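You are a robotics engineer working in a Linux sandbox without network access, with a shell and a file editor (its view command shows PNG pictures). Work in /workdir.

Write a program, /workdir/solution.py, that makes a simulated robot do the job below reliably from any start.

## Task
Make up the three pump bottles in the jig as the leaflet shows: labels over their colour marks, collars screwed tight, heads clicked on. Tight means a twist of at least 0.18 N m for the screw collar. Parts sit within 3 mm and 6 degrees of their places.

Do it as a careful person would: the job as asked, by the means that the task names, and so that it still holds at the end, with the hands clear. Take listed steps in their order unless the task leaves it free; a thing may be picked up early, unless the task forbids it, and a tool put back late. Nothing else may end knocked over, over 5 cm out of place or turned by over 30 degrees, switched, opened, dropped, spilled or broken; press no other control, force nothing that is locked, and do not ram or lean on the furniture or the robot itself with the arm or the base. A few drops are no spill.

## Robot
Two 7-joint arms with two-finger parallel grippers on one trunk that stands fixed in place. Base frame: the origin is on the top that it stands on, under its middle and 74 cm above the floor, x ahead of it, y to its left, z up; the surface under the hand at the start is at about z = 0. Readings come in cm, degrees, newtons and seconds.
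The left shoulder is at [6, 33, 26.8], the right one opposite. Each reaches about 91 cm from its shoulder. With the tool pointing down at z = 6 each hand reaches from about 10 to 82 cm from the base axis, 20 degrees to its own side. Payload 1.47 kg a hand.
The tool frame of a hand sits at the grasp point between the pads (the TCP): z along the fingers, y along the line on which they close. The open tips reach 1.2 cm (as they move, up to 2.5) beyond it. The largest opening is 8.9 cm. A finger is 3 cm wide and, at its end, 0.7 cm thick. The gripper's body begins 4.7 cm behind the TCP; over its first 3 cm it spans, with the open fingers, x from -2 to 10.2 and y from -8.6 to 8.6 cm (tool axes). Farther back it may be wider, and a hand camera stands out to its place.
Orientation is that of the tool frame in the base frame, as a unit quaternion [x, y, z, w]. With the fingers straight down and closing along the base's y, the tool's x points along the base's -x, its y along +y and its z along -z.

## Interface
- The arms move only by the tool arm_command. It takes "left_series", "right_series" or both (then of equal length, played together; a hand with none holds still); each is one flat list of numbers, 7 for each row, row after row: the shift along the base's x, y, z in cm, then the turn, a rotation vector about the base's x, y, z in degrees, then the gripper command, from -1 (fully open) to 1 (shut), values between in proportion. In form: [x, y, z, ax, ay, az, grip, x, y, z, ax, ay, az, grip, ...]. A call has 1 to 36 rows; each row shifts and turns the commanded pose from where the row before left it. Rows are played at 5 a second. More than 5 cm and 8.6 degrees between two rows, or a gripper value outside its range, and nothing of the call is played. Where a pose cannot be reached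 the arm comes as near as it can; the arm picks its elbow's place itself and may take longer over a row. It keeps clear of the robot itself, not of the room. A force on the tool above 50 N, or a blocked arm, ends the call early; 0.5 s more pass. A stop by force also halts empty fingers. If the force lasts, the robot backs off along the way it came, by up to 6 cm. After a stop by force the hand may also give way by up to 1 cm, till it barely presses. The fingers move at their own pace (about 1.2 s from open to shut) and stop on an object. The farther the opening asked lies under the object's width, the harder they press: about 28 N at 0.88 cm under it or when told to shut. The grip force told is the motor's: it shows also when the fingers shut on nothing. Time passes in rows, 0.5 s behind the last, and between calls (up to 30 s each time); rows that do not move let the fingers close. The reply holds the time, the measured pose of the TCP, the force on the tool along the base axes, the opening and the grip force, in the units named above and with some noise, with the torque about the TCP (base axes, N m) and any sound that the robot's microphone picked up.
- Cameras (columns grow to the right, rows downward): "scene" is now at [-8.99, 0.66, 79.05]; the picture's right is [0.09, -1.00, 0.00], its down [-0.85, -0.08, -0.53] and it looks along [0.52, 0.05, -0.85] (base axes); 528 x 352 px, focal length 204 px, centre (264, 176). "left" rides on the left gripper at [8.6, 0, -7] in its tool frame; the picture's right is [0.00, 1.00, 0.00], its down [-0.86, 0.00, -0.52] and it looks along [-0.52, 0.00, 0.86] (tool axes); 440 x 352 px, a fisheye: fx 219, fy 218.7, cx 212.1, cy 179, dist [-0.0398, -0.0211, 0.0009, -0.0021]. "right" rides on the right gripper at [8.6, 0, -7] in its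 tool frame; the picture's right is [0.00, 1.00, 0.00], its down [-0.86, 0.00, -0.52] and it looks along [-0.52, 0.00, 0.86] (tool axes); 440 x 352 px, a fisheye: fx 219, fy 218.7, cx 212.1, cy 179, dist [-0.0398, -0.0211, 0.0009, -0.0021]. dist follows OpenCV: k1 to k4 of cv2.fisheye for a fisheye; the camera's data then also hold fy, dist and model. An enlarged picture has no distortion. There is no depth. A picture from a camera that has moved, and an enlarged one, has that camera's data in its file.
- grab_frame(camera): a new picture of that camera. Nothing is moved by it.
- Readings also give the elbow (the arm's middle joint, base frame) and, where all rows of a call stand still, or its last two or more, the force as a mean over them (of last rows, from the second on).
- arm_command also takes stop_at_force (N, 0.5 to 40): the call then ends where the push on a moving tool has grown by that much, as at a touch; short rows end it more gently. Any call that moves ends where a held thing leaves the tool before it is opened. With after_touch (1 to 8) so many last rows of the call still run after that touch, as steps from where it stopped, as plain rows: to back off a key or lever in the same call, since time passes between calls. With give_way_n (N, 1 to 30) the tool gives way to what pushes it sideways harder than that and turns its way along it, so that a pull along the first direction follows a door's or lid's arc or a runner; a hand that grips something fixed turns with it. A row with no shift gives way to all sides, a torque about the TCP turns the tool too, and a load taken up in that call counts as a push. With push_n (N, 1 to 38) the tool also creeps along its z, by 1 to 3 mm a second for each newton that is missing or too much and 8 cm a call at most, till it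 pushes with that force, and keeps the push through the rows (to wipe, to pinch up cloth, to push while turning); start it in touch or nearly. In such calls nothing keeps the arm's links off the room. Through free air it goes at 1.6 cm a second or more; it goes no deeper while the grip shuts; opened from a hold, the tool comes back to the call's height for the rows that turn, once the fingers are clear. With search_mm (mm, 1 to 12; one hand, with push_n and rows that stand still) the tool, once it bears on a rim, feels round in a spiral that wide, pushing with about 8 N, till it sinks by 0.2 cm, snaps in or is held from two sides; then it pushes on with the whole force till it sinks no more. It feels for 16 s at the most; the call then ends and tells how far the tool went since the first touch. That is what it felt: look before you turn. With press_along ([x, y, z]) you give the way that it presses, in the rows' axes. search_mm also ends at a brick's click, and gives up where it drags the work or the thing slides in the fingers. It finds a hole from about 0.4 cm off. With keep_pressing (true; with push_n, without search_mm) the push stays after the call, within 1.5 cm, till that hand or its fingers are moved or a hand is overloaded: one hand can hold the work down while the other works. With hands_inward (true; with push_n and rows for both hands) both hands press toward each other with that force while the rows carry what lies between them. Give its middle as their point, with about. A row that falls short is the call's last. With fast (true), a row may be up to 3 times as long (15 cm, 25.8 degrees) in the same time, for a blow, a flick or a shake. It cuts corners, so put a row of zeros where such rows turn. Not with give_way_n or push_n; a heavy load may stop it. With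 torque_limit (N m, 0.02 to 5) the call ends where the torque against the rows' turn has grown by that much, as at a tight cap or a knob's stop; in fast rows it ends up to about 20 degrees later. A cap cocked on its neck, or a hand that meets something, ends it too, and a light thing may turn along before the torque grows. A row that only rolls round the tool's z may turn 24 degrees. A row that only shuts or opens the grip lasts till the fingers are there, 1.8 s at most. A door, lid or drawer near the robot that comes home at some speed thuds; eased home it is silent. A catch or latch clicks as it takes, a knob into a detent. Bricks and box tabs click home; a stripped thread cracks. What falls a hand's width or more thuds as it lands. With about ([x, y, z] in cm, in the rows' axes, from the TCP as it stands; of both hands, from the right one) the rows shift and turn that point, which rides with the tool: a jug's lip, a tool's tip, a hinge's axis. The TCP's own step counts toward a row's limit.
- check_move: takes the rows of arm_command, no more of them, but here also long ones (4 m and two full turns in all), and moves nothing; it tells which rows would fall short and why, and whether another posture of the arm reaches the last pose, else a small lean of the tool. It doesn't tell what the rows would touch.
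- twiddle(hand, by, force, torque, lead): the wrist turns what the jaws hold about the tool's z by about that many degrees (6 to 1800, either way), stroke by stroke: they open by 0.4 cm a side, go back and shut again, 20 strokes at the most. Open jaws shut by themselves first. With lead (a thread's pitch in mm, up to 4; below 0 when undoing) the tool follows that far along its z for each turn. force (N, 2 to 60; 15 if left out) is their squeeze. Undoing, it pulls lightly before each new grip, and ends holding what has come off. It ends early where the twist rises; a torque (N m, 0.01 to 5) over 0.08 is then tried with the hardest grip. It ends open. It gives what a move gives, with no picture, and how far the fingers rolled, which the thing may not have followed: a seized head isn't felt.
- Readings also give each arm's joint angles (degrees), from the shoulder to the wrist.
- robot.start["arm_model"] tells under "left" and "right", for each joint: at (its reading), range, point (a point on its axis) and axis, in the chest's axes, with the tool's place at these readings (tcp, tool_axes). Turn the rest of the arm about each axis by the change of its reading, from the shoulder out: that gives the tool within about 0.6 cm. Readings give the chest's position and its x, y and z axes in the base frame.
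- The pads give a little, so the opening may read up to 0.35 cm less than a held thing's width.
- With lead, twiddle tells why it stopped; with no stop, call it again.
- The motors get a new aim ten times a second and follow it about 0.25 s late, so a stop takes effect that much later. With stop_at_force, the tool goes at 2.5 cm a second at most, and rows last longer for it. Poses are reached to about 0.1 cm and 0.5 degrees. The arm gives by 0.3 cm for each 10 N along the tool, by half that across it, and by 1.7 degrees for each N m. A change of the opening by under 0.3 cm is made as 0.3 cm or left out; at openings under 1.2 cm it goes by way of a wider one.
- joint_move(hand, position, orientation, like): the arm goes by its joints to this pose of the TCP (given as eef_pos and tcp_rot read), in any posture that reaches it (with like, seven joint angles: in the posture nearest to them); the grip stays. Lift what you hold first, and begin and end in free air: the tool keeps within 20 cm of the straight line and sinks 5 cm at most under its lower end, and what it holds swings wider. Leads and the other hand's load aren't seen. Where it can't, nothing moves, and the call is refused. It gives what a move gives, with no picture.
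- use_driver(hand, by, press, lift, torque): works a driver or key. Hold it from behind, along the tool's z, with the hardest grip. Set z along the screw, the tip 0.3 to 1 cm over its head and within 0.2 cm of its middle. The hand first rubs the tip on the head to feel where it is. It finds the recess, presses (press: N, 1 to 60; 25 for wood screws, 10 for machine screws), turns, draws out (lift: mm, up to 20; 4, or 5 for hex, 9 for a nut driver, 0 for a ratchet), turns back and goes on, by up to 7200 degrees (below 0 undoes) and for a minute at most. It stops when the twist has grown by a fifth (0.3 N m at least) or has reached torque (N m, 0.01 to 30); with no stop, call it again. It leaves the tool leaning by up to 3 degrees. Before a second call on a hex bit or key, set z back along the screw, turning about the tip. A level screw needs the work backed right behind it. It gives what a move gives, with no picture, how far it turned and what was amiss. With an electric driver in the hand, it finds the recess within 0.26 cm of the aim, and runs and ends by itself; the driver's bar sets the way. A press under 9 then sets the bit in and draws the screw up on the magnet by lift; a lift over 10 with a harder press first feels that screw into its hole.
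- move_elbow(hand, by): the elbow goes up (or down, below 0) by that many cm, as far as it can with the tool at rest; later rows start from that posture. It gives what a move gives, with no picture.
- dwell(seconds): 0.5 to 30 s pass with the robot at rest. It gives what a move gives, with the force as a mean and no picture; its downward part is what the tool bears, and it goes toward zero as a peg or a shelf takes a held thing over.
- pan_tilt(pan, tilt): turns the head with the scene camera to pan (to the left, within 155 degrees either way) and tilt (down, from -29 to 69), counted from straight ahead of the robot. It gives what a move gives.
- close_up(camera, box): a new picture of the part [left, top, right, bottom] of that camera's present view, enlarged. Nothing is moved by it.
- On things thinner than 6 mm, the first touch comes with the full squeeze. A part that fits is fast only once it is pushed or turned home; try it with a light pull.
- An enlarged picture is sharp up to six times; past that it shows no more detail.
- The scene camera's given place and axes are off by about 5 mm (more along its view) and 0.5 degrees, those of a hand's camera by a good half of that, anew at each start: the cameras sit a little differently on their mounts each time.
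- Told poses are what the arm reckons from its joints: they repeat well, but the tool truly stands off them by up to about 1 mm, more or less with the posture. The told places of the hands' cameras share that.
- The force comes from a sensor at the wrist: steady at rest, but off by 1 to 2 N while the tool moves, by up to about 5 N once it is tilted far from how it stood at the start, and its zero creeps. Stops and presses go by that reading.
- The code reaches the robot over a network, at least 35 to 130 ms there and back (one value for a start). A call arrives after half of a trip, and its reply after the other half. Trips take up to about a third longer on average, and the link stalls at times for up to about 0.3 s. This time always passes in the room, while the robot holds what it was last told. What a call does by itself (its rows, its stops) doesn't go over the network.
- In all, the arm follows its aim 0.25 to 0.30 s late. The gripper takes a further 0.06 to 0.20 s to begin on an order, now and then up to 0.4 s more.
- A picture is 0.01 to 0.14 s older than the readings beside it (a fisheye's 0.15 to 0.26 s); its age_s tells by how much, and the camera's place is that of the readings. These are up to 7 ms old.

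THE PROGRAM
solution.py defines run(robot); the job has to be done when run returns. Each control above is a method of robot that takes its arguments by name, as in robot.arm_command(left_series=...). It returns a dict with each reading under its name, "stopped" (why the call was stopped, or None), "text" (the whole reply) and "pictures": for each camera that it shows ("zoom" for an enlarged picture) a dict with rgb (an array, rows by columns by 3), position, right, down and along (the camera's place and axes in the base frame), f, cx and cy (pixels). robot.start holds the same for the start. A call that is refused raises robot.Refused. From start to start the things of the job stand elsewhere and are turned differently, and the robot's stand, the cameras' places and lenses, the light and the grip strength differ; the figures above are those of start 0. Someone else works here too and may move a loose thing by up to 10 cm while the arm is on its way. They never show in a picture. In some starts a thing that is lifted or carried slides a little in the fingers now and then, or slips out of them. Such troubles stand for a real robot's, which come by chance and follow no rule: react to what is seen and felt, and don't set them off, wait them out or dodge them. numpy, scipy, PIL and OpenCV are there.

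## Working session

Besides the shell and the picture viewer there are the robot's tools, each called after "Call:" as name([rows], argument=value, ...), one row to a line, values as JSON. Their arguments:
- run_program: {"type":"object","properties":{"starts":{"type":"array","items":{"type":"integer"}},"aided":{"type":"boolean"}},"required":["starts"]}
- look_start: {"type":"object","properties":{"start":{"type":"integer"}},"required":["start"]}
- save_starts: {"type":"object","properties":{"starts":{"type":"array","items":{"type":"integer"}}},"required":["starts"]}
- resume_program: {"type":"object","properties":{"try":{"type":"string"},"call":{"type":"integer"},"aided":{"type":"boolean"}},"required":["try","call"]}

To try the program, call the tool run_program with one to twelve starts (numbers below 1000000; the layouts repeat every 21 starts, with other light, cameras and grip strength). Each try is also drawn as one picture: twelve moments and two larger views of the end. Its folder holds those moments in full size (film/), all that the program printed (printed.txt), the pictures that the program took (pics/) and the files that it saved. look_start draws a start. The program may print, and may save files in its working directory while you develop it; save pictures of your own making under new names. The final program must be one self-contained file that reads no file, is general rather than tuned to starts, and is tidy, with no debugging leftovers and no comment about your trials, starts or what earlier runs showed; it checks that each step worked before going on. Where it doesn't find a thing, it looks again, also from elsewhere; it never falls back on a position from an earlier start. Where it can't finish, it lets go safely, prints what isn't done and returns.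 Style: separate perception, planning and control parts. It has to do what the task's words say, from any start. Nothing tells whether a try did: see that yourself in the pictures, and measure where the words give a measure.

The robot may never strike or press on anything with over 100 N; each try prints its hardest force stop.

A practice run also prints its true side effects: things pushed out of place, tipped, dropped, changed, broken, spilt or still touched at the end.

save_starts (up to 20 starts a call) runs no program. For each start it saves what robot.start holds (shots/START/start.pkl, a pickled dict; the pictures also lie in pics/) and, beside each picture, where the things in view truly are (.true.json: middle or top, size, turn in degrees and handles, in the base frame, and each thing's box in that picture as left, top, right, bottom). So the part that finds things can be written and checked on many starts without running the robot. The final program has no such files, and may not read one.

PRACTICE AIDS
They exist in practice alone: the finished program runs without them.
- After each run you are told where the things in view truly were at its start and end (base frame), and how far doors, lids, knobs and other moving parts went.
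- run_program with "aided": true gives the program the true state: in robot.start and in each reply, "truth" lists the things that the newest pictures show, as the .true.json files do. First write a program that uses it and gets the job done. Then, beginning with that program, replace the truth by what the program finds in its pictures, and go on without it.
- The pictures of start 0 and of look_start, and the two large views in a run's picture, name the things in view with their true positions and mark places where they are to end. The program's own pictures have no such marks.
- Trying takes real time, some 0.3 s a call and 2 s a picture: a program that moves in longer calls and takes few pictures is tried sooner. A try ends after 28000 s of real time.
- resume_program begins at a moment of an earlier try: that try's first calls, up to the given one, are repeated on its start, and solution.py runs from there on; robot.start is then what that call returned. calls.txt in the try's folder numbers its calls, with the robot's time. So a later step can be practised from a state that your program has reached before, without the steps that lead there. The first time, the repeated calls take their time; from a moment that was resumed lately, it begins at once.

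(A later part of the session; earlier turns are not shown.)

```bash
cd /workdir && cat src/l_reach.py src/k_kin.py
```

```text
RELEASE = 0.9


class Hold:
    """A way to hold a part: the tool's pose in the part's frame, and the openings on it and before."""

    def __init__(self, tool, width, opening, cost):
        self.tool, self.width, self.opening, self.cost = tool, width, opening, cost

    def moved(self, tool):
        return Hold(tool, self.width, self.opening, self.cost)


class Goal:
    """A pose in which a part is let go, `fall` above its rest: in a pocket's stack, or on the ground."""

    def __init__(self, rest, fall, cost, pocket=None):
        self.rest, self.fall, self.cost, self.pocket = rest, fall, cost, pocket
        self.T = shifted(rest, fall * UP)

    def moved(self, shift):
        return Goal(shifted(self.rest, shift), self.fall, self.cost, self.pocket)


@functools.cache
def hand_room(width, opening):
    """Spheres round the room that a hand needs to close from one opening to another."""
    spheres = hand_spheres(opening)
    spheres[:, 3] += 0.4 * (spheres[:, 2] < -2.5)
    closed = hand_spheres(width)
    return np.vstack([spheres, closed[closed[:, 2] > finger_reach(width) - 1]])


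@functools.cache
def ways_to_hold(kind, grip):
    """Tool poses in a part's frame that bring the pads onto a grip: poses, pitches, costs and groups.

    Pitch 0 is from the part's top; the poses of one group differ only by small shifts.
    """
    (low, high), reach = grip.heights, finger_reach(grip.width)
    line = np.outer(np.linspace(low, high, 25), UP)
    rolls = np.array([grip.frame @ pose(turn(UP, roll)) for roll in grip.rolls])
    centres = (high - 1.5, (low + high) / 2, low + 1.5) if high - low > 3 else ((low + high) / 2,)
    pitches = (0, 180, *(sign * pitch for pitch in (12, 25, 35, 45, 55, 65, 77, 90, 103, 125, 135, 145, 162) for sign in (1, -1)))
    shifts = list(itertools.product((0.1, 0.3, 0.55, 0.8, 1.1, 1.4), (0, -0.5, 0.5, -0.8, 0.8, -1.05, 1.05, -1.3, 1.3)))
    rows = []
    for group, (pitch, centre) in enumerate(itertools.product(pitches, centres)):
        R = turn((0, 1, 0), 180 + pitch)
        for bite, side in shifts:
            T = pose(R, centre * UP + R @ (side, 0, bite - reach))
            x, _, z = apply(inverse(T), line).T
            inset = np.minimum(np.minimum(1.55 - np.abs(x), reach - z), z - reach + 4)
            firmness = np.clip(inset / 0.5, 0, 1).mean() * (high - low) / min(high - low, 2.5)
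            if firmness > 0.3 and inset.max() > 0.4:
                cost = grip.cost + 3 * (1 - min(firmness, 1)) + 4 * max(0.6 - firmness, 0) + 0.2 * abs(side) + 0.1 * (high - centre) * (len(centres) > 1)
                rows += [(roll @ T, pitch, cost, group * len(rolls) + k) for k, roll in enumerate(rolls)]
    return tuple(map(np.array, zip(*rows)))


def raised(T, spheres, least):
    """A pose lifted till the spheres that ride with it are above all loose parts."""
    return shifted(T, max(least, PART_CEILING + 1 - lowest(carried(T, spheres))) * UP)


def drawn_back(T, distance):
    return shifted(T, -distance * T[:3, 2])


class Handling:
    """Chooses how a part is grasped and where it is put."""

    GROUND = ("table", "board")
    LEAST_GAP = 0.14
    GOOD_ENOUGH = 6.0

    def __init__(self, planner):
        self.planner, self.world = planner, planner.world

    def seats(self, part, pockets):
        """The goals that mount a part over one of the pockets."""
        kind, goals = part.kind, []
        yaws = (0,) if kind is BOTTLE else range(-180, 180, 15)
        for pocket, yaw, fall in itertools.product(pockets, yaws, (0, 1) if kind is COLLAR else (0,)):
            T = self.world.seat(kind, pocket) @ pose(turn(UP, yaw), kind.perch * UP)
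            goals.append(Goal(T, fall, 1 + abs(yaw) / 200 if kind is HEAD and yaw else 3 * fall, pocket))
        return sorted(goals, key=lambda goal: goal.cost)

    def free_spots(self, part, R, falls=(0,)):
        """The goals that lay a part, turned by R and any yaw, on roomy level ground near the jig."""
        world, around = self.world, np.array([level(a) for a in range(0, 360, 45)])
        places = world.grounded(apply(world.bench, grid((-26, 14), (-36, 52), 0, 2.0).reshape(-1, 3)))
        radius = np.linalg.norm((part.kind.points - part.kind.middle) @ R[:2].T, axis=1).max() + 1
        even = np.ptp(world.grounded(places[:, None] + radius * around)[..., 2], axis=1) < 0.1
        places = places[even & (places[:, 2] < BOARD_TOP + 1) & world.on_table(places, 8)]
        probes = np.column_stack([places + UP, np.full(len(places), radius + 1.5)])[:, None]
        room = self.planner.space([part, *self.GROUND]).clearance(probes)
        tall = Space([thing for thing in world.fixtures() if thing.name in ("post", "walls", "leaflet")])
        headroom = tall.clearance(np.column_stack([places + 20 * UP, np.full(len(places), 18.0)])[:, None])
        elbow_room = cdist(places[:, :2], [arm.kin.shoulder[:2] for arm in self.planner.arms]).min(axis=1)
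        costs = (np.linalg.norm(places - world.bench[:3, 3], axis=1) / 30 - room / 2.5
                 + np.maximum(0, 3 - headroom) / 4 + np.maximum(0, 27 - elbow_room) / 4)
        costs[room <= 0] = np.inf
        goals = []
        for _ in range(6):
            best = np.argmin(costs)
            if np.isfinite(costs[best]):
                goals += [Goal(part.kind.laid(turn(UP, yaw) @ R, places[best]), fall, costs[best] + 2 + 3 * fall)
                          for yaw in range(0, 360, 30) for fall in falls]
            costs[np.linalg.norm(places - places[best], axis=1) < 7] = np.inf
        return sorted(goals, key=lambda goal: goal.cost)

    def refuges(self, part, R):
        """The goals that lay down a part that is held turned by R, as near to a way of resting as can be."""
        rest, goals = part.kind.levelled(R), []
        for share in (0, 0.35, 0.6, 1):
            spots = self.free_spots(part, between(pose(rest), pose(R), share)[:3, :3], (0, 0.8))
            goals += [Goal(goal.rest, goal.fall, goal.cost + 6 * share) for goal in spots]
        return sorted(goals, key=lambda goal: goal.cost)

    def rack_spots(self, part):
        """The goals that stand a part, as it is, on the rack, where a level hand can get at it."""
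        R, goals = part.kind.levelled(part.T[:3, :3]), []
        for place, yaw in itertools.product(RACK_SHELVES, range(-60, 61, 30)):
            turned = turn(UP, bearing(self.world.bench[:3, 0]) + yaw - bearing(R[:, 0])) @ R
            goals.append(Goal(part.kind.laid(turned, apply(self.world.bench, (*place, RACK_TOP))), 0, abs(yaw) / 60))
        return sorted(goals, key=lambda goal: goal.cost)

    def _support(self, kind, goal):
        """The things right under a goal."""
        if goal.pocket is None:
            height = apply(goal.T, kind.points)[:, 2].min() - goal.fall
            return [Thing("ground", [block((-30, 30), (-30, 30), (height - 9, height))], pose(None, goal.T[:3, 3] * (1, 1, 0)))]
        stack = [part for part in self.world.parts if part.pocket == goal.pocket and part.kind is not kind]
        return stack + [thing for thing in self.world.fixtures() if thing.name == "jig"] * (kind is BOTTLE)

    def holds(self, part, goals, steepest):
        """The holds that leave the hand room at the part and over the goals, the best first."""
        kind, planner, best = part.kind, self.planner, {}
        highest = max(goals, key=lambda goal: goal.fall)
        own, support = Space([Thing(kind.name, kind.pieces, pose())]), Space(self._support(kind, highest))
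        on_rack = part.middle[2] > RACK_TOP
        under, flattest = ((*self.GROUND, "rack"), 0.25) if on_rack else (self.GROUND, -0.22)
        ground = Space([thing for thing in self.world.fixtures() if thing.name in under])
        others = planner.space([part, *under])
        for grip, spare in itertools.product(kind.grips, (1.8, 0.9)):
            tools, pitches, costs, groups = ways_to_hold(kind, grip)
            at_part, at_goal = part.T @ tools, highest.T @ tools
            keep = np.flatnonzero((np.abs(pitches) <= steepest) & (at_part[:, 2, 2] < flattest)
                                  & (np.abs(at_part[:, 2, 1]) < 0.62) & (at_goal[:, 2, 2] < 0.6))
            room, letting_go = (hand_room(grip.width, grip.width + more) for more in (spare, RELEASE))
            for space, poses, spheres, least in ((ground, at_part, room, self.LEAST_GAP),
                                                 (support, at_goal, letting_go, 0.1),
                                                 (own, tools, hand_room(grip.width + 0.5, grip.width + spare), 0.2),
                                                 (others, at_part, room, self.LEAST_GAP)):
                keep = keep[space.clearance(carried(poses[keep], spheres)) > least] if len(keep) else keep
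            if not len(keep):
                continue
            hands = carried(at_part[keep], room)
            total = (costs[keep] + 0.6 * (spare < 1) + np.abs(pitches[keep]) / 60 + 2.5 * np.abs(at_part[keep, 2, 1])
                     + np.degrees(np.arccos(-at_part[keep, 2, 2].clip(-1, 1))) / 50
                     + 2 * np.maximum(0, 1 - others.clearance(hands)) + 3 * np.maximum(0, 0.35 - ground.clearance(hands))
                     + 3 * np.maximum(0, 0.5 - support.clearance(carried(at_goal[keep], letting_go))))
            for k, cost in zip(keep, total):
                if (grip, groups[k]) not in best or cost < best[grip, groups[k]].cost:
                    best[grip, groups[k]] = Hold(tools[k], grip.width, grip.width + spare, cost)
        return sorted(best.values(), key=lambda hold: hold.cost)

    @staticmethod
    def _clear_of(part, hold):
        """How far the tool has to draw back to have its finger tips clear of the part."""
        return min(finger_reach(hold.width) - apply(inverse(hold.tool), part.kind.points)[:, 2].min() + 1.2, 7.0)

    def pick_course(self, part, hold):
        """Tool poses above the part, just before it, on it, and with it lifted."""
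        hand, grasp = hand_room(hold.width, hold.opening), part.T @ hold.tool
        ready = drawn_back(grasp, self._clear_of(part, hold))
        load = np.vstack([hand, carried(inverse(hold.tool), part.kind.spheres)])
        return [raised(ready, hand, 1), ready, grasp, raised(grasp, load, 4)]

    def put_course(self, part, hold, goal):
        """Tool poses above the goal, on it, clear of the part, and lifted away."""
        hand, release = hand_room(hold.width, hold.width + RELEASE), goal.T @ hold.tool
        clear = drawn_back(release, self._clear_of(part, hold))
        load = np.vstack([hand, carried(inverse(hold.tool), part.kind.spheres)])
        return [raised(release, load, 4 if goal.pocket is None else part.kind.hover), release, clear, raised(clear, hand, 2)]

    @staticmethod
    def _gaps(courses, spheres, space):
        """The least gap of the spheres along each course."""
        courses = np.array(courses)
        halfway = courses[:, 1:].copy()
        halfway[..., :3, 3] = (courses[:, 1:, :3, 3] + courses[:, :-1, :3, 3]) / 2
        return space.clearance(carried(np.concatenate([courses, halfway], axis=1), spheres)).min(axis=1)

    def put_station(self, arm, part, hold, goals):
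        """The best station to put a held part at one of the goals, and that goal; or None."""
        planner, hand = self.planner, hand_room(hold.width, hold.width + RELEASE)
        space = planner.space([part])
        courses = np.array([self.put_course(part, hold, goal) for goal in goals])
        free = np.flatnonzero(self._gaps(courses, hand, space) > 0.08)
        if not len(free):
            return None
        bulk = hand[hand[:, 2] < -2.5]
        costs = np.array([goals[k].cost for k in free]) + np.maximum(0, 1.5 - self._gaps(courses[free], bulk, space))
        station = planner.best_station([arm], courses[free], costs, space)
        return station and (station, goals[free[station.choice]])

    def pick_station(self, part, goals, steepest=180, arms=None):
        """The best station to grasp a part such that it can be put at one of the goals, and the hold; or None."""
        planner, space = self.planner, self.planner.space([part])
        holds, best, tries = self.holds(part, goals, steepest) if goals else [], None, 0
        for first in range(0, min(len(holds), 240), 24):
            batch = [(hold, self.pick_course(part, hold)) for hold in holds[first:first + 24]]
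            batch = [(hold, course) for hold, course in batch
                     if self._gaps([course], hand_room(hold.width, hold.opening), space)[0] > self.LEAST_GAP]
            options = [(hold, station) for arm in arms or planner.arms if batch
                       for (hold, _), station in zip(batch, planner.stations(arm, [c for _, c in batch], space)) if station]
            for hold, station in sorted(options, key=lambda option: option[0].cost + option[1].cost):
                station.cost += hold.cost
                tries += 1 + 5 * bool(best)
                if tries > 60 or best and station.cost + goals[0].cost + 0.5 > best[0].cost:
                    break
                put = self.put_station(station.arm, part, hold, goals)
                if put and (not best or station.cost + put[0].cost < best[0].cost):
                    station.cost += put[0].cost
                    best = (station, hold)
            if best or tries > 60:
                break
        return best

    def choices(self, part, pockets):
        """Sets of goals for a part, from the plainest way to mount it to a mere move into the open.

        Each comes with the steepest pitch of the hold, and with a cost for what is left to do after it.
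        """
        kind, seats = part.kind, self.seats(part, pockets)
        if part.tilt < (20 if kind is BOTTLE else 120):
            yield seats, 0, 0
            yield seats, 35, 0
        if kind is not INSERT and 10 < part.tilt < 120:
            yield self.free_spots(part, np.eye(3)), 90, 0
        if kind is not BOTTLE:
            yield seats, 110, 0
        if part.tilt > 120:
            if kind is not BOTTLE and part.middle[2] < RACK_TOP:
                yield self.rack_spots(part), 180, 0
            for R, _ in kind.rests:
                if abs(R[2, 2]) < 0.5:
                    yield self.free_spots(part, R, (0, 0.4, 0.8)), 180, 4
        yield self.free_spots(part, kind.levelled(part.T[:3, :3])), 180, 6

    def plan(self, part, pockets):
        """The station and hold to grasp a part by, and the goals to take it to; or None."""
        best, least = None, math.inf
        for goals, steepest, left in self.choices(part, pockets):
            found = self.pick_station(part, goals, steepest) if least > self.GOOD_ENOUGH + left else None
            if found and found[0].cost + left < least:
                best, least = (*found, goals), found[0].cost + left
        return best

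    def overhead_station(self, part, height, yaws, rolls, opening):
        """The best station to work straight down on a mounted part, with the tool rolled to and fro."""
        courses = []
        for yaw in yaws:
            T = pose(axes(-UP, level(yaw)), np.append(part.T[:2, 3], height))
            turned = [pose(turn(UP, roll) @ T[:3, :3], T[:3, 3]) for roll in rolls]
            courses.append([shifted(T, 7 * UP), T, *turned, shifted([T, *turned][-1], 7 * UP)])
        space = self.planner.space([p for p in self.world.parts if p.pocket == part.pocket])
        hand = hand_room(opening, opening)
        gaps = np.array([space.clearance(carried(straight(course, 3), hand)).min() for course in courses])
        free = np.flatnonzero(gaps > self.LEAST_GAP)
        return self.planner.best_station(self.planner.arms, [courses[k] for k in free], np.maximum(0, 2 - gaps[free]), space)


# ---------------------------------------------------------------------------------------------
# Planning: where the arms can go without touching anything.
# ---------------------------------------------------------------------------------------------

class Kinematics:
    """An arm's joints. Link frames coincide with the base axes when all joints read zero."""

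    def __init__(self, model, chest):
        self.limits = np.radians(model["range"])
        self.points = np.array(model["point"]) + chest
        self._set_axes(unit(model["axis"]))
        self.rest = pose(np.array(model["tool_axes"]).T, np.array(model["tcp"]) + chest)
        frames = self.frames(-np.radians([model["at"]]))[0]
        self.points = np.array([apply(frames[i], self.points[i]) for i in range(7)])
        self._set_axes(np.array([frames[i, :3, :3] @ self.axes[i] for i in range(7)]))
        self.rest = frames[7] @ self.rest
        self.shoulder = self.points[0]
        self.side = math.copysign(1, self.shoulder[1] - chest[1])
        rows = [(link, beads(np.multiply(a, (1, self.side, 1)), np.multiply(b, (1, self.side, 1)), radius))
                for link, a, b, radius in LINKS]
        self.link_of = np.concatenate([np.full(len(spheres), link) for link, spheres in rows])
        self.links = np.vstack([spheres for _, spheres in rows])
        self.links[:, :2] += self.shoulder[:2]

    def _set_axes(self, joint_axes):
        self.axes = joint_axes
        self.skew = np.array([np.cross(np.eye(3), a) for a in joint_axes])
        self.skew2 = self.skew @ self.skew

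    def frames(self, Q):
        """Poses of the fixed foot and the seven links, for each row of joint angles."""
        steps = np.zeros((len(Q), 7, 4, 4))
        R = np.eye(3) + np.sin(Q)[..., None, None] * self.skew + (1 - np.cos(Q))[..., None, None] * self.skew2
        steps[..., :3, :3] = R
        steps[..., :3, 3] = self.points - (R @ self.points[..., None])[..., 0]
        steps[..., 3, 3] = 1
        frames = np.empty((len(Q), 8, 4, 4))
        frames[:, 0] = np.eye(4)
        for i in range(7):
            frames[:, i + 1] = frames[:, i] @ steps[:, i]
        return frames

    def tool(self, Q):
        return self.frames(Q)[:, 7] @ self.rest

    def spheres(self, Q, hand):
        """Spheres round the links and then those of `hand`, for each row of joint angles."""
        frames = self.frames(Q)
        F = frames[:, self.link_of]
        links = np.empty((len(Q), len(self.links), 4))
        links[..., :3] = (F[..., :3, :3] @ self.links[:, :3, None])[..., 0] + F[..., :3, 3]
        links[..., 3] = self.links[:, 3]
        return np.concatenate([links, carried(frames[:, 7] @ self.rest, hand)], axis=1)

    def _motions(self, Q):
        """The tool's pose, and how each joint shifts and turns it."""
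        frames = self.frames(Q)
        tool = frames[:, 7] @ self.rest
        A = (frames[:, :7, :3, :3] @ self.axes[..., None])[..., 0]
        P = (frames[:, :7, :3, :3] @ self.points[..., None])[..., 0] + frames[:, :7, :3, 3]
        return tool, np.concatenate([np.cross(A, tool[:, None, :3, 3] - P) / 30, A], axis=2)

    def swivel(self, Q):
        """The joint motion that swings the elbow and leaves the tool at rest."""
        return np.linalg.svd(self._motions(Q)[1])[0][..., 6]

    def _step(self, Q, goals, damping):
        tool, J = self._motions(Q)
        error = np.concatenate([(goals[..., :3, 3] - tool[:, :3, 3]) / 30,
                                rot_log(goals[..., :3, :3] @ tool[:, :3, :3].transpose(0, 2, 1))], axis=1)
        weights = np.linalg.solve(J.transpose(0, 2, 1) @ J + damping * np.eye(6), error[..., None])
        return (J @ weights)[..., 0], np.linalg.norm(error, axis=1)

    def solve(self, goals, seeds, rounds=40):
        """Joint angles near each seed that reach its goal, and which of them do."""
        Q = np.array(seeds, float)
        for _ in range(rounds):
            step, error = self._step(Q, goals, 2e-3)
            step *= np.minimum(1, 0.5 / (np.abs(step).max(axis=1, keepdims=True) + 1e-9))
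            Q += step
            Q[:, 6] = (Q[:, 6] + np.pi) % (2 * np.pi) - np.pi
            Q = np.clip(Q, self.limits[:, 0], self.limits[:, 1])
        return Q, self._step(Q, goals, 2e-3)[1] < 1e-3

    def follow(self, Q, paths):
        """The joint angles that the controller passes through along each path of close poses."""
        Q = np.array(Q, float)
        trace, good = [], np.ones(len(Q), bool)
        for k in range(paths.shape[1]):
            before = Q
            for _ in range(3):
                step, error = self._step(Q, paths[:, k], 1e-5)
                Q = Q + np.clip(step, -0.5, 0.5)
            good &= (error < 3e-3) & (np.abs(Q - before).max(axis=1) < 0.45)
            trace.append(Q)
        return np.stack(trace, axis=1), good

    def slack(self, Q):
        """Degrees left to the nearest joint limit."""
        return np.degrees(np.minimum(Q - self.limits[:, 0], self.limits[:, 1] - Q).min(axis=-1))
```

```bash
cd /workdir && cat src/e_fit.py src/f_find.py
```

```text
class Edges:
    """Points of a model that ought to lie on edges in one view, and the edges found near them."""

    def __init__(self, view, model, T, evidence, cover, reach):
        self.view = view
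        self.scale = view.scale(apply(T, model.middle))
        spacing = max(model.size / 14, 1.5 / self.scale)
        groups = [(self._trace(model.outlined, T, spacing), evidence(view), 1)] if model.outlined else []
        for rim, facing, polarity in model.rims:
            if facing * T[:3, 2] @ unit(view.eye - apply(T, rim.centre)) > 0.3:
                groups.append((self._trace([rim], T, spacing), brightness(view), polarity))
        found = [self._search(*trace, image, sign, cover, max(reach * self.scale, 2.5)) for trace, image, sign in groups]
        empty = (np.zeros((0, 3)), np.zeros((0, 2)), np.zeros((0, 2)), np.zeros(0), np.zeros(0))
        self.points, self.normals, self.targets, self.strength, self.support = map(np.concatenate, zip(empty, *found))

    def _trace(self, pieces, T, spacing):
        """Evenly spaced points on the joint silhouette of some pieces, their pixels and outward normals."""
        view, hulls, traces = self.view, [], []
        depth = max(view.local(apply(T, pieces[0].centre))[2], 1.0)
        for piece in pieces:
            flat = self._flat(T, piece.points)
            order = cv2.convexHull(flat.astype(np.float32), returnPoints=False)[:, 0]
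            order = np.append(order, order[0])
            run = np.append(0, np.cumsum(np.linalg.norm(np.diff(flat[order], axis=0), axis=1)))
            at = np.linspace(0, run[-1], max(8, int(run[-1] * depth / spacing)), endpoint=False)
            edge = np.minimum(np.searchsorted(run, at, "right"), len(run) - 1) - 1
            a, b = piece.points[order[edge]], piece.points[order[edge + 1]]
            share = (at - run[edge]) / np.maximum(run[edge + 1] - run[edge], 1e-12)
            traces.append((a + share[:, None] * (b - a), unit(b - a)))
            hulls.append(flat[order])
        points, ways = [], []
        for k, (P, way) in enumerate(traces):
            flat, keep = self._flat(T, P), np.ones(len(P), bool)
            for hull in hulls[:k] + hulls[k + 1:]:
                outward = unit(np.diff(hull, axis=0))[:, ::-1] * (1, -1)
                keep &= (flat @ outward.T - (hull[:-1] * outward).sum(axis=1)).max(axis=1) > 0.06 / depth
            points.append(P[keep])
            ways.append(way[keep])
        points, ways = np.vstack(points), np.vstack(ways)
        pixels = view.project(apply(T, points))
        return points, pixels, unit(view.project(apply(T, points + 0.02 * ways)) - pixels)[:, ::-1] * (1, -1)

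    def _flat(self, T, points):
        local = self.view.local(apply(T, points))
        return local[:, :2] / np.maximum(local[:, 2:], 0.5)

    def _search(self, points, pixels, normals, image, polarity, cover, reach):
        """Along each normal, where the image steps down the most."""
        view, count, window = self.view, 10, 4
        offsets = np.arange(-count - window, count + window + 1) * reach / count
        lines = pixels[:, None] + offsets[:, None] * normals[:, None]
        if len(points):
            open_ = view.inside(lines) & (view.sample(cover, lines) == 0)
            keep = open_[:, count - 2:-count + 2].all(axis=1)
            points, pixels, normals, lines, open_ = points[keep], pixels[keep], normals[keep], lines[keep], open_[keep]
        if not len(points):
            return points, normals, pixels, np.zeros(0), np.zeros(0)
        kernel = np.sign(np.arange(-window, window + 1.0))[None] / window

        def steps(values):
            return -cv2.filter2D(values, -1, kernel)[:, window:-window]

        step = np.clip(polarity * steps(view.sample(image, lines)), 0, 1) * open_[:, window:-window]
        change = np.linalg.norm(steps(view.sample(smoothed(view), lines)), axis=2)
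        merit = np.sqrt(step) * change / (change.max(axis=1, keepdims=True) + 4)
        best = np.argmax((merit * (1 - 0.35 * np.linspace(-1, 1, 2 * count + 1) ** 2))[:, 1:-1], axis=1) + 1
        rows = np.arange(len(best))
        before, here, after = (merit[rows, best + k] for k in (-1, 0, 1))
        shift = np.clip((after - before) / np.maximum(4 * here - 2 * (before + after), 1e-6), -1, 1)
        targets = pixels + ((best + shift - count) * reach / count)[:, None] * normals
        return points, normals, targets, np.minimum(here * 1.5, 1), np.minimum(merit[:, count] * 1.5, 1)

    def misses(self, T, eye=None):
        """How far, in cm, each point lies outside its edge."""
        pixels = self.view.pixels(self.view.local(apply(T, self.points), eye))
        return ((pixels - self.targets) * self.normals).sum(axis=1) / self.scale


class Fit:
    """The pose of a model that best matches the edges in some views.

    `spread` says how far the pose may leave the guess: cm along and degrees about the axes of
    `frame`. The mounting errors of `cameras` are found along with it. `score`, from 0 to 1, tells
    how much of the outline lies on an edge.
    """

    MOUNT_SPREAD = (0.3, 0.3, 0.4, 0.4, 0.4, 0.4)

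    def __init__(self, model, guess, views, evidence, spread, reaches, covers=None, frame=np.eye(3), cameras=()):
        self.model, self.guess, self.frame, self.cameras = model, guess, frame, list(cameras)
        covers = covers or [view.robot_mask() for view in views]
        self.spread = np.concatenate([spread] + [self.MOUNT_SPREAD] * len(cameras)).astype(float)
        self.spread.reshape(-1, 6)[:, 3:] *= np.pi / 180
        x = np.zeros(len(self.spread))
        for k, camera in enumerate(self.cameras, 1):
            x[6 * k:6 * k + 6] = *camera.correction[:3, 3], *rot_log(camera.correction[:3, :3])
        for reach in reaches:
            self.edges = [Edges(view, model, self._pose(x), evidence, cover, reach) for view, cover in zip(views, covers)]
            self.edges = [e for e in self.edges if len(e.points) >= 6]
            if self.edges:
                x = self._improve(x, reach)
            for k, camera in enumerate(self.cameras, 1):
                camera.correction = self._mount(x, k)
        self.T = self._pose(x)
        self.scores = {e.view: float(np.mean(e.strength / (1 + (e.misses(self.T) / self._noise(e, 0.06)) ** 2)))
                       for e in self.edges}
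        weights = [len(e.points) * e.scale for e in self.edges]
        self.score = float(np.average(list(self.scores.values()), weights=weights)) if self.edges else 0.0

    def _pose(self, x):
        R = rot_exp(self.frame @ x[3:6]) @ self.guess[:3, :3]
        return pose(R, apply(self.guess, self.model.middle) + self.frame @ x[:3] - R @ self.model.middle)

    @staticmethod
    def _mount(x, k):
        return pose(rot_exp(x[6 * k + 3:6 * k + 6]), x[6 * k:6 * k + 3])

    @staticmethod
    def _noise(edges, floor):
        return math.hypot(floor, 0.9 / edges.scale)

    def _misses(self, x):
        T = self._pose(x)
        mounts = {camera: self._mount(x, k) for k, camera in enumerate(self.cameras, 1)}
        return np.concatenate([e.misses(T, e.view.told @ mounts.get(e.view.camera, e.view.camera.correction))
                               for e in self.edges])

    def _improve(self, x, reach):
        misses = self._misses(x)
        J = np.column_stack([(self._misses(x + 1e-4 * d) - misses) / 1e-4 for d in np.eye(len(x))])
        noise = np.concatenate([np.full(len(e.points), self._noise(e, 0.03)) for e in self.edges])
        trust = np.concatenate([e.strength ** 2 * 24 / max(len(e.points), 24) for e in self.edges]) / noise ** 2
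        step = np.zeros(len(x))
        for width in (1.0, 0.5, 0.25, 0.25):
            weights = trust / (1 + ((misses + J @ step) / np.maximum(noise, width * reach)) ** 2) ** 2
            step = -np.linalg.solve(J.T @ (weights[:, None] * J) + np.diag(self.spread ** -2),
                                    J.T @ (weights * misses) + x / self.spread ** 2)
        return x + step


class JigTop:
    """The model of the jig's top face, in the bench frame."""

    middle = np.array([0.0, 0.0, JIG_TOP])
    size = 5.0
    outlined = []
    rims = [(Piece((JIG_TOP, 0, 4.5, 13.5)), 1, 1)] + [
        (Piece((JIG_TOP, 0, POCKET_HALF, POCKET_HALF), at=(0.0, y)), 1, -1) for y in POCKET_PLACES]


def centre_jig(view, bench):
    """The bench frame moved to where a view shows the jig's bright top with its three pockets."""
    step, near = 0.2, grid((-6, 6), (-15, 15), JIG_TOP, 0.2)
    pockets = np.any([within(near - (0, y, 0), [(-POCKET_HALF, POCKET_HALF)] * 2) for y in POCKET_PLACES], axis=0)
    template = np.where(pockets, -1.0, np.where(within(near, JIG_SPAN), 1.0, -0.5))
    places, best = grid((-10, 10), (-19, 19), JIG_TOP, step), (-1.0, bench)
    for yaw in range(-4, 5):
        frame = bench @ pose(turn(UP, yaw))
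        values, seen = view.read(brightness(view), apply(frame, places), view.cover())
        values[~seen] = np.median(values)
        score = cv2.matchTemplate(values, template.astype(np.float32), cv2.TM_CCOEFF_NORMED)
        i, j = np.unravel_index(np.argmax(score), score.shape)
        if score[i, j] > best[0]:
            best = (score[i, j], frame @ pose(None, places[i, j] - near[0, 0]))
    return best[1]


def hiders(view, point, things):
    """Those of the things that can come between a camera and something at a point."""
    def before(thing, piece):
        local, eye = (apply(inverse(thing.T), p) - piece.centre for p in (point, view.eye))
        nearest = np.clip(local, -piece.half, piece.half)
        return (eye - nearest) @ (local - nearest) < 0

    return [thing for thing in things if any(before(thing, piece) for piece in thing.pieces)]


def blockers(world, but=None):
    """The things that stand up from the table, save one."""
    things = [t for t in world.fixtures() if t.name in ("jig", "rack", "post")]
    return things + [part for part in world.parts if part is not but]


def sightings(world, views, part):
    """Places on the ground over which most views show the colour of a part, the likeliest first."""
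    step, kind = 0.4, part.kind
    places = world.grounded(apply(world.bench, grid((-36, 32), (-60, 59), 0, step)))
    points = places + min(kind.width / 2, 1.2) * UP
    things = blockers(world) + [Thing("leaflet", LEAFLET, shifted(world.leaflet, (-1, 0, 0)))]
    raised_ = places[..., 2] > JIG_TOP - 1
    votes, weights = 0, 0.02
    for view in views:
        values, seen = view.read(EVIDENCE[part.name](view) * (1 if kind is BOTTLE else oddness(view)), points, view.cover(things))
        seen[raised_] = view.read(values, points[raised_], view.cover([t for t in things if t.name not in ("jig", "rack")]))[1]
        weight = seen * 30 / np.maximum(np.linalg.norm(points - view.eye, axis=-1), 30)
        votes, weights = votes + weight * values, weights + weight
    votes = (votes / weights * world.on_table(places, 0.5)).astype(np.float32)
    size = min(kind.width / 3, 1.2) / step
    blobs = cv2.GaussianBlur(votes, (0, 0), size)
    if kind is not BOTTLE:
        blobs -= cv2.GaussianBlur(votes, (0, 0), 3.5 * size)
    peaks = np.argwhere((blobs >= cv2.dilate(blobs, np.ones((13, 13), np.uint8))) & (blobs > 0.12))
    return [places[i, j] for i, j in sorted(peaks, key=lambda peak: -blobs[tuple(peak)])]


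def best_views(views, point, things, count):
    """The sharpest of the views in which a point is in plain sight, with what covers each."""
    usable = []
    for view in sorted(views, key=lambda v: -v.scale(point)):
        cover = view.cover(hiders(view, point, things))
        if view.read(cover, point[None], cover)[1][0]:
            usable.append((view, cover))
        if len(usable) == count:
            break
    return [view for view, _ in usable], [cover for _, cover in usable]


RESTING = (1.5, 1.5, 0.05, 0.2, 0.2, 25)
ANYHOW = (1.0, 1.0, 0.6, 15, 15, 15)
SUNK = (0.5, 0.5, 0.5, 3, 3, 15)
IN_HAND = (0.4, 0.03, 0.3, 0.3, 8, 1.5)
FINE = (0.3, 0.2, 0.12)


def search_pose(world, part, place, views):
    """The best fit of a part that lies anyhow near a place on the ground, or None if no view shows it."""
    kind, evidence = part.kind, EVIDENCE[part.name]
    views, covers = best_views(views, place + UP, blockers(world, part), 4)
    if not views:
        return None
    long = kind.size > 4
    guesses = [kind.laid(turn(UP, yaw) @ R, place) for R, period in kind.rests + kind.leans
               for yaw in range(0, period or 1, 15 if long else 30)]
    if long:
        guesses += [shifted(T, slide * T[:3, 2]) for T in guesses[::2] if T[2, 2] < 0.5 for slide in (-2.5, 2.5)]
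    reach = 0.5 + kind.size / 5
    fits = [Fit(kind, T, views[:3], evidence, RESTING, (reach, reach / 2), covers[:3]) for T in guesses]
    fits = [Fit(kind, fit.T, views, evidence, ANYHOW, (0.6, *FINE), covers)
            for fit in sorted(fits, key=lambda f: -f.score)[:6]]
    return prefer_resting(part, sorted(fits, key=lambda f: -f.score)[:3], views, covers)


def prefer_resting(part, fits, views, covers):
    """The best fit that lies flat on the ground near one of some free fits, unless the first is clearly better."""
    kind, flats = part.kind, []
    for fit in fits:
        R, middle = kind.levelled(fit.T[:3, :3]), apply(fit.T, kind.middle)
        T = min((kind.laid(R, np.append(middle[:2], z)) for z in (0.0, BOARD_TOP, JIG_TOP, RACK_TOP)),
                key=lambda T: abs(apply(T, kind.middle)[2] - middle[2]))
        flats.append(Fit(kind, T, views, EVIDENCE[part.name], RESTING, FINE, covers))
    flat = max(flats, key=lambda f: f.score)
    return fits[0] if fits[0].score > flat.score + 0.1 else flat


def refit(world, part, views, spread, reaches=(0.6, *FINE), hidden_by=()):
    """The fit of a part near where it is thought to be."""
    covers = [view.cover([*hiders(view, part.middle, blockers(world, part)), *hidden_by]) for view in views]
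    return Fit(part.shape, part.T, views, EVIDENCE[part.name], spread, reaches, covers)


def measure(world, part, views):
    """The best fit of a part in close views of it, or None."""
    if part.propped:
        return refit(world, part, views, SUNK, (1.0, 0.6, *FINE))
    return search_pose(world, part, world.grounded(part.middle), views)


def candidates(world, wanted, views, ruled_out):
    """Parts like a missing one that some views may show, each with its score, the best first."""
    kind, found = wanted.kind, []
    taken = [part.middle for part in world.parts + ruled_out if part.name == wanted.name]

    def fresh(point):
        return all(math.dist(point[:2], other[:2]) > 1.5 for other in taken)

    holes = [(shifted(world.seat(kind, pocket), kind.perch * UP), pocket if world.suits(wanted, pocket) else None)
             for pocket in world.vacant(kind)]
    if kind is INSERT:
        holes += [(world.bench @ pose(None, (*hole, RACK_TOP)), None) for hole in RACK_HOLES]
    for T, pocket in holes:
        part = Part(kind, T, wanted.colour, True, pocket)
        if fresh(part.middle):
            fit = refit(world, part, best_views(views, part.middle, blockers(world), 4)[0], (0.3, 0.3, 0.1, 1, 1, 30))
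            found.append((fit.score, Part(kind, fit.T, wanted.colour, True, pocket)))
    for place in [place for place in sightings(world, views, wanted) if fresh(place)][:4]:
        if not any(score > 0.5 for score, _ in found):
            fit = search_pose(world, wanted, place, views)
            if fit and fresh(apply(fit.T, kind.middle)):
                found.append((fit.score, Part(kind, fit.T, wanted.colour)))
    return sorted(found, key=lambda item: -item[0])


def fit_in_hand(part, T, view, tool, width):
    """The fit of a part that was at T and may have slid or swung between the pads since."""
    pads, fits = tool @ pose(None, (0, 0, finger_reach(width) - 0.8)), []
    for swing in (0, -8, 8, -20, 20):
        guess = pads @ pose(turn((0, 1, 0), swing)) @ inverse(pads) @ T
        fits.append(Fit(part.kind, guess, [view], EVIDENCE[part.name], IN_HAND, (0.9, 0.5, *FINE), frame=tool[:3, :3]))
    best = max(fits, key=lambda fit: fit.score)
    return best if best.score > fits[0].score + 0.05 else fits[0]


def face_colour(world, views, image, T, centre, half, but=None):
    """The mean of an image over a patch that faces along the x axis of T, and how well it was seen."""
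    patch = apply(T, centre + grid((-half[1], half[1]), (-half[0], half[0]), 0, 0.3)[..., ::-1])
    middle, total, weight = apply(T, centre), 0.0, 0.0
    for view in views:
        facing = T[:3, 0] @ unit(view.eye - middle)
        if facing > 0.2:
            cover = view.cover(hiders(view, middle + 0.3 * T[:3, 0], blockers(world, but)))
            values, seen = view.read(image(view), patch, cover)
            share = min(facing * view.scale(middle) / 5, 1) / seen.size
            total, weight = total + share * values[seen].sum(), weight + share * seen.sum()
    return total / max(weight, 1e-6), weight


def label_chances(world, bottle, views):
    """For each side of a bottle, how much it looks like the labelled one: 0.5 where it was not seen."""
    chances = []
    for side in range(4):
        colour, weight = face_colour(world, views, EVIDENCE[bottle.name], bottle.T @ pose(turn(UP, 90 * side)),
                                     np.array([2.2, 0, 5.5]), (1.0, 1.8), bottle)
        chances.append(0.5 + (0.5 - colour) * min(weight / 0.5, 1))
    return np.array(chances)


def turn_to_label(world, bottle, views):
    """Turns a bottle's frame to the side that most likely bears the label; tells whether that is certain."""
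    chances = label_chances(world, bottle, views)
    bottle.T = bottle.T @ pose(turn(UP, 90 * np.argmax(chances)))
    second, best = np.sort(chances)[-2:]
    print("label", bottle.name, chances)  # DEV
    return best > 0.7 and best - second > 0.15


def read_marks(world, views):
    """The colours of the marks in front of the pockets, or None if the views leave them in doubt."""
    front = world.bench @ pose(turn(UP, 180))
    found = {}
    for colour, (pocket, y) in itertools.product(COLOURS, enumerate(POCKET_PLACES)):
        value, weight = face_colour(world, views, EVIDENCE[f"{colour} bottle"], front, np.array([4.5, -y, 3.55]), (1.5, 0.45))
        found[colour, pocket] = value * min(weight / 0.5, 1)
    orders = sorted((sum(found[colour, pocket] for pocket, colour in enumerate(order)), order)
                    for order in itertools.permutations(COLOURS))
    return orders[-1][1] if orders[-1][0] - orders[-2][0] > 0.5 else None
```

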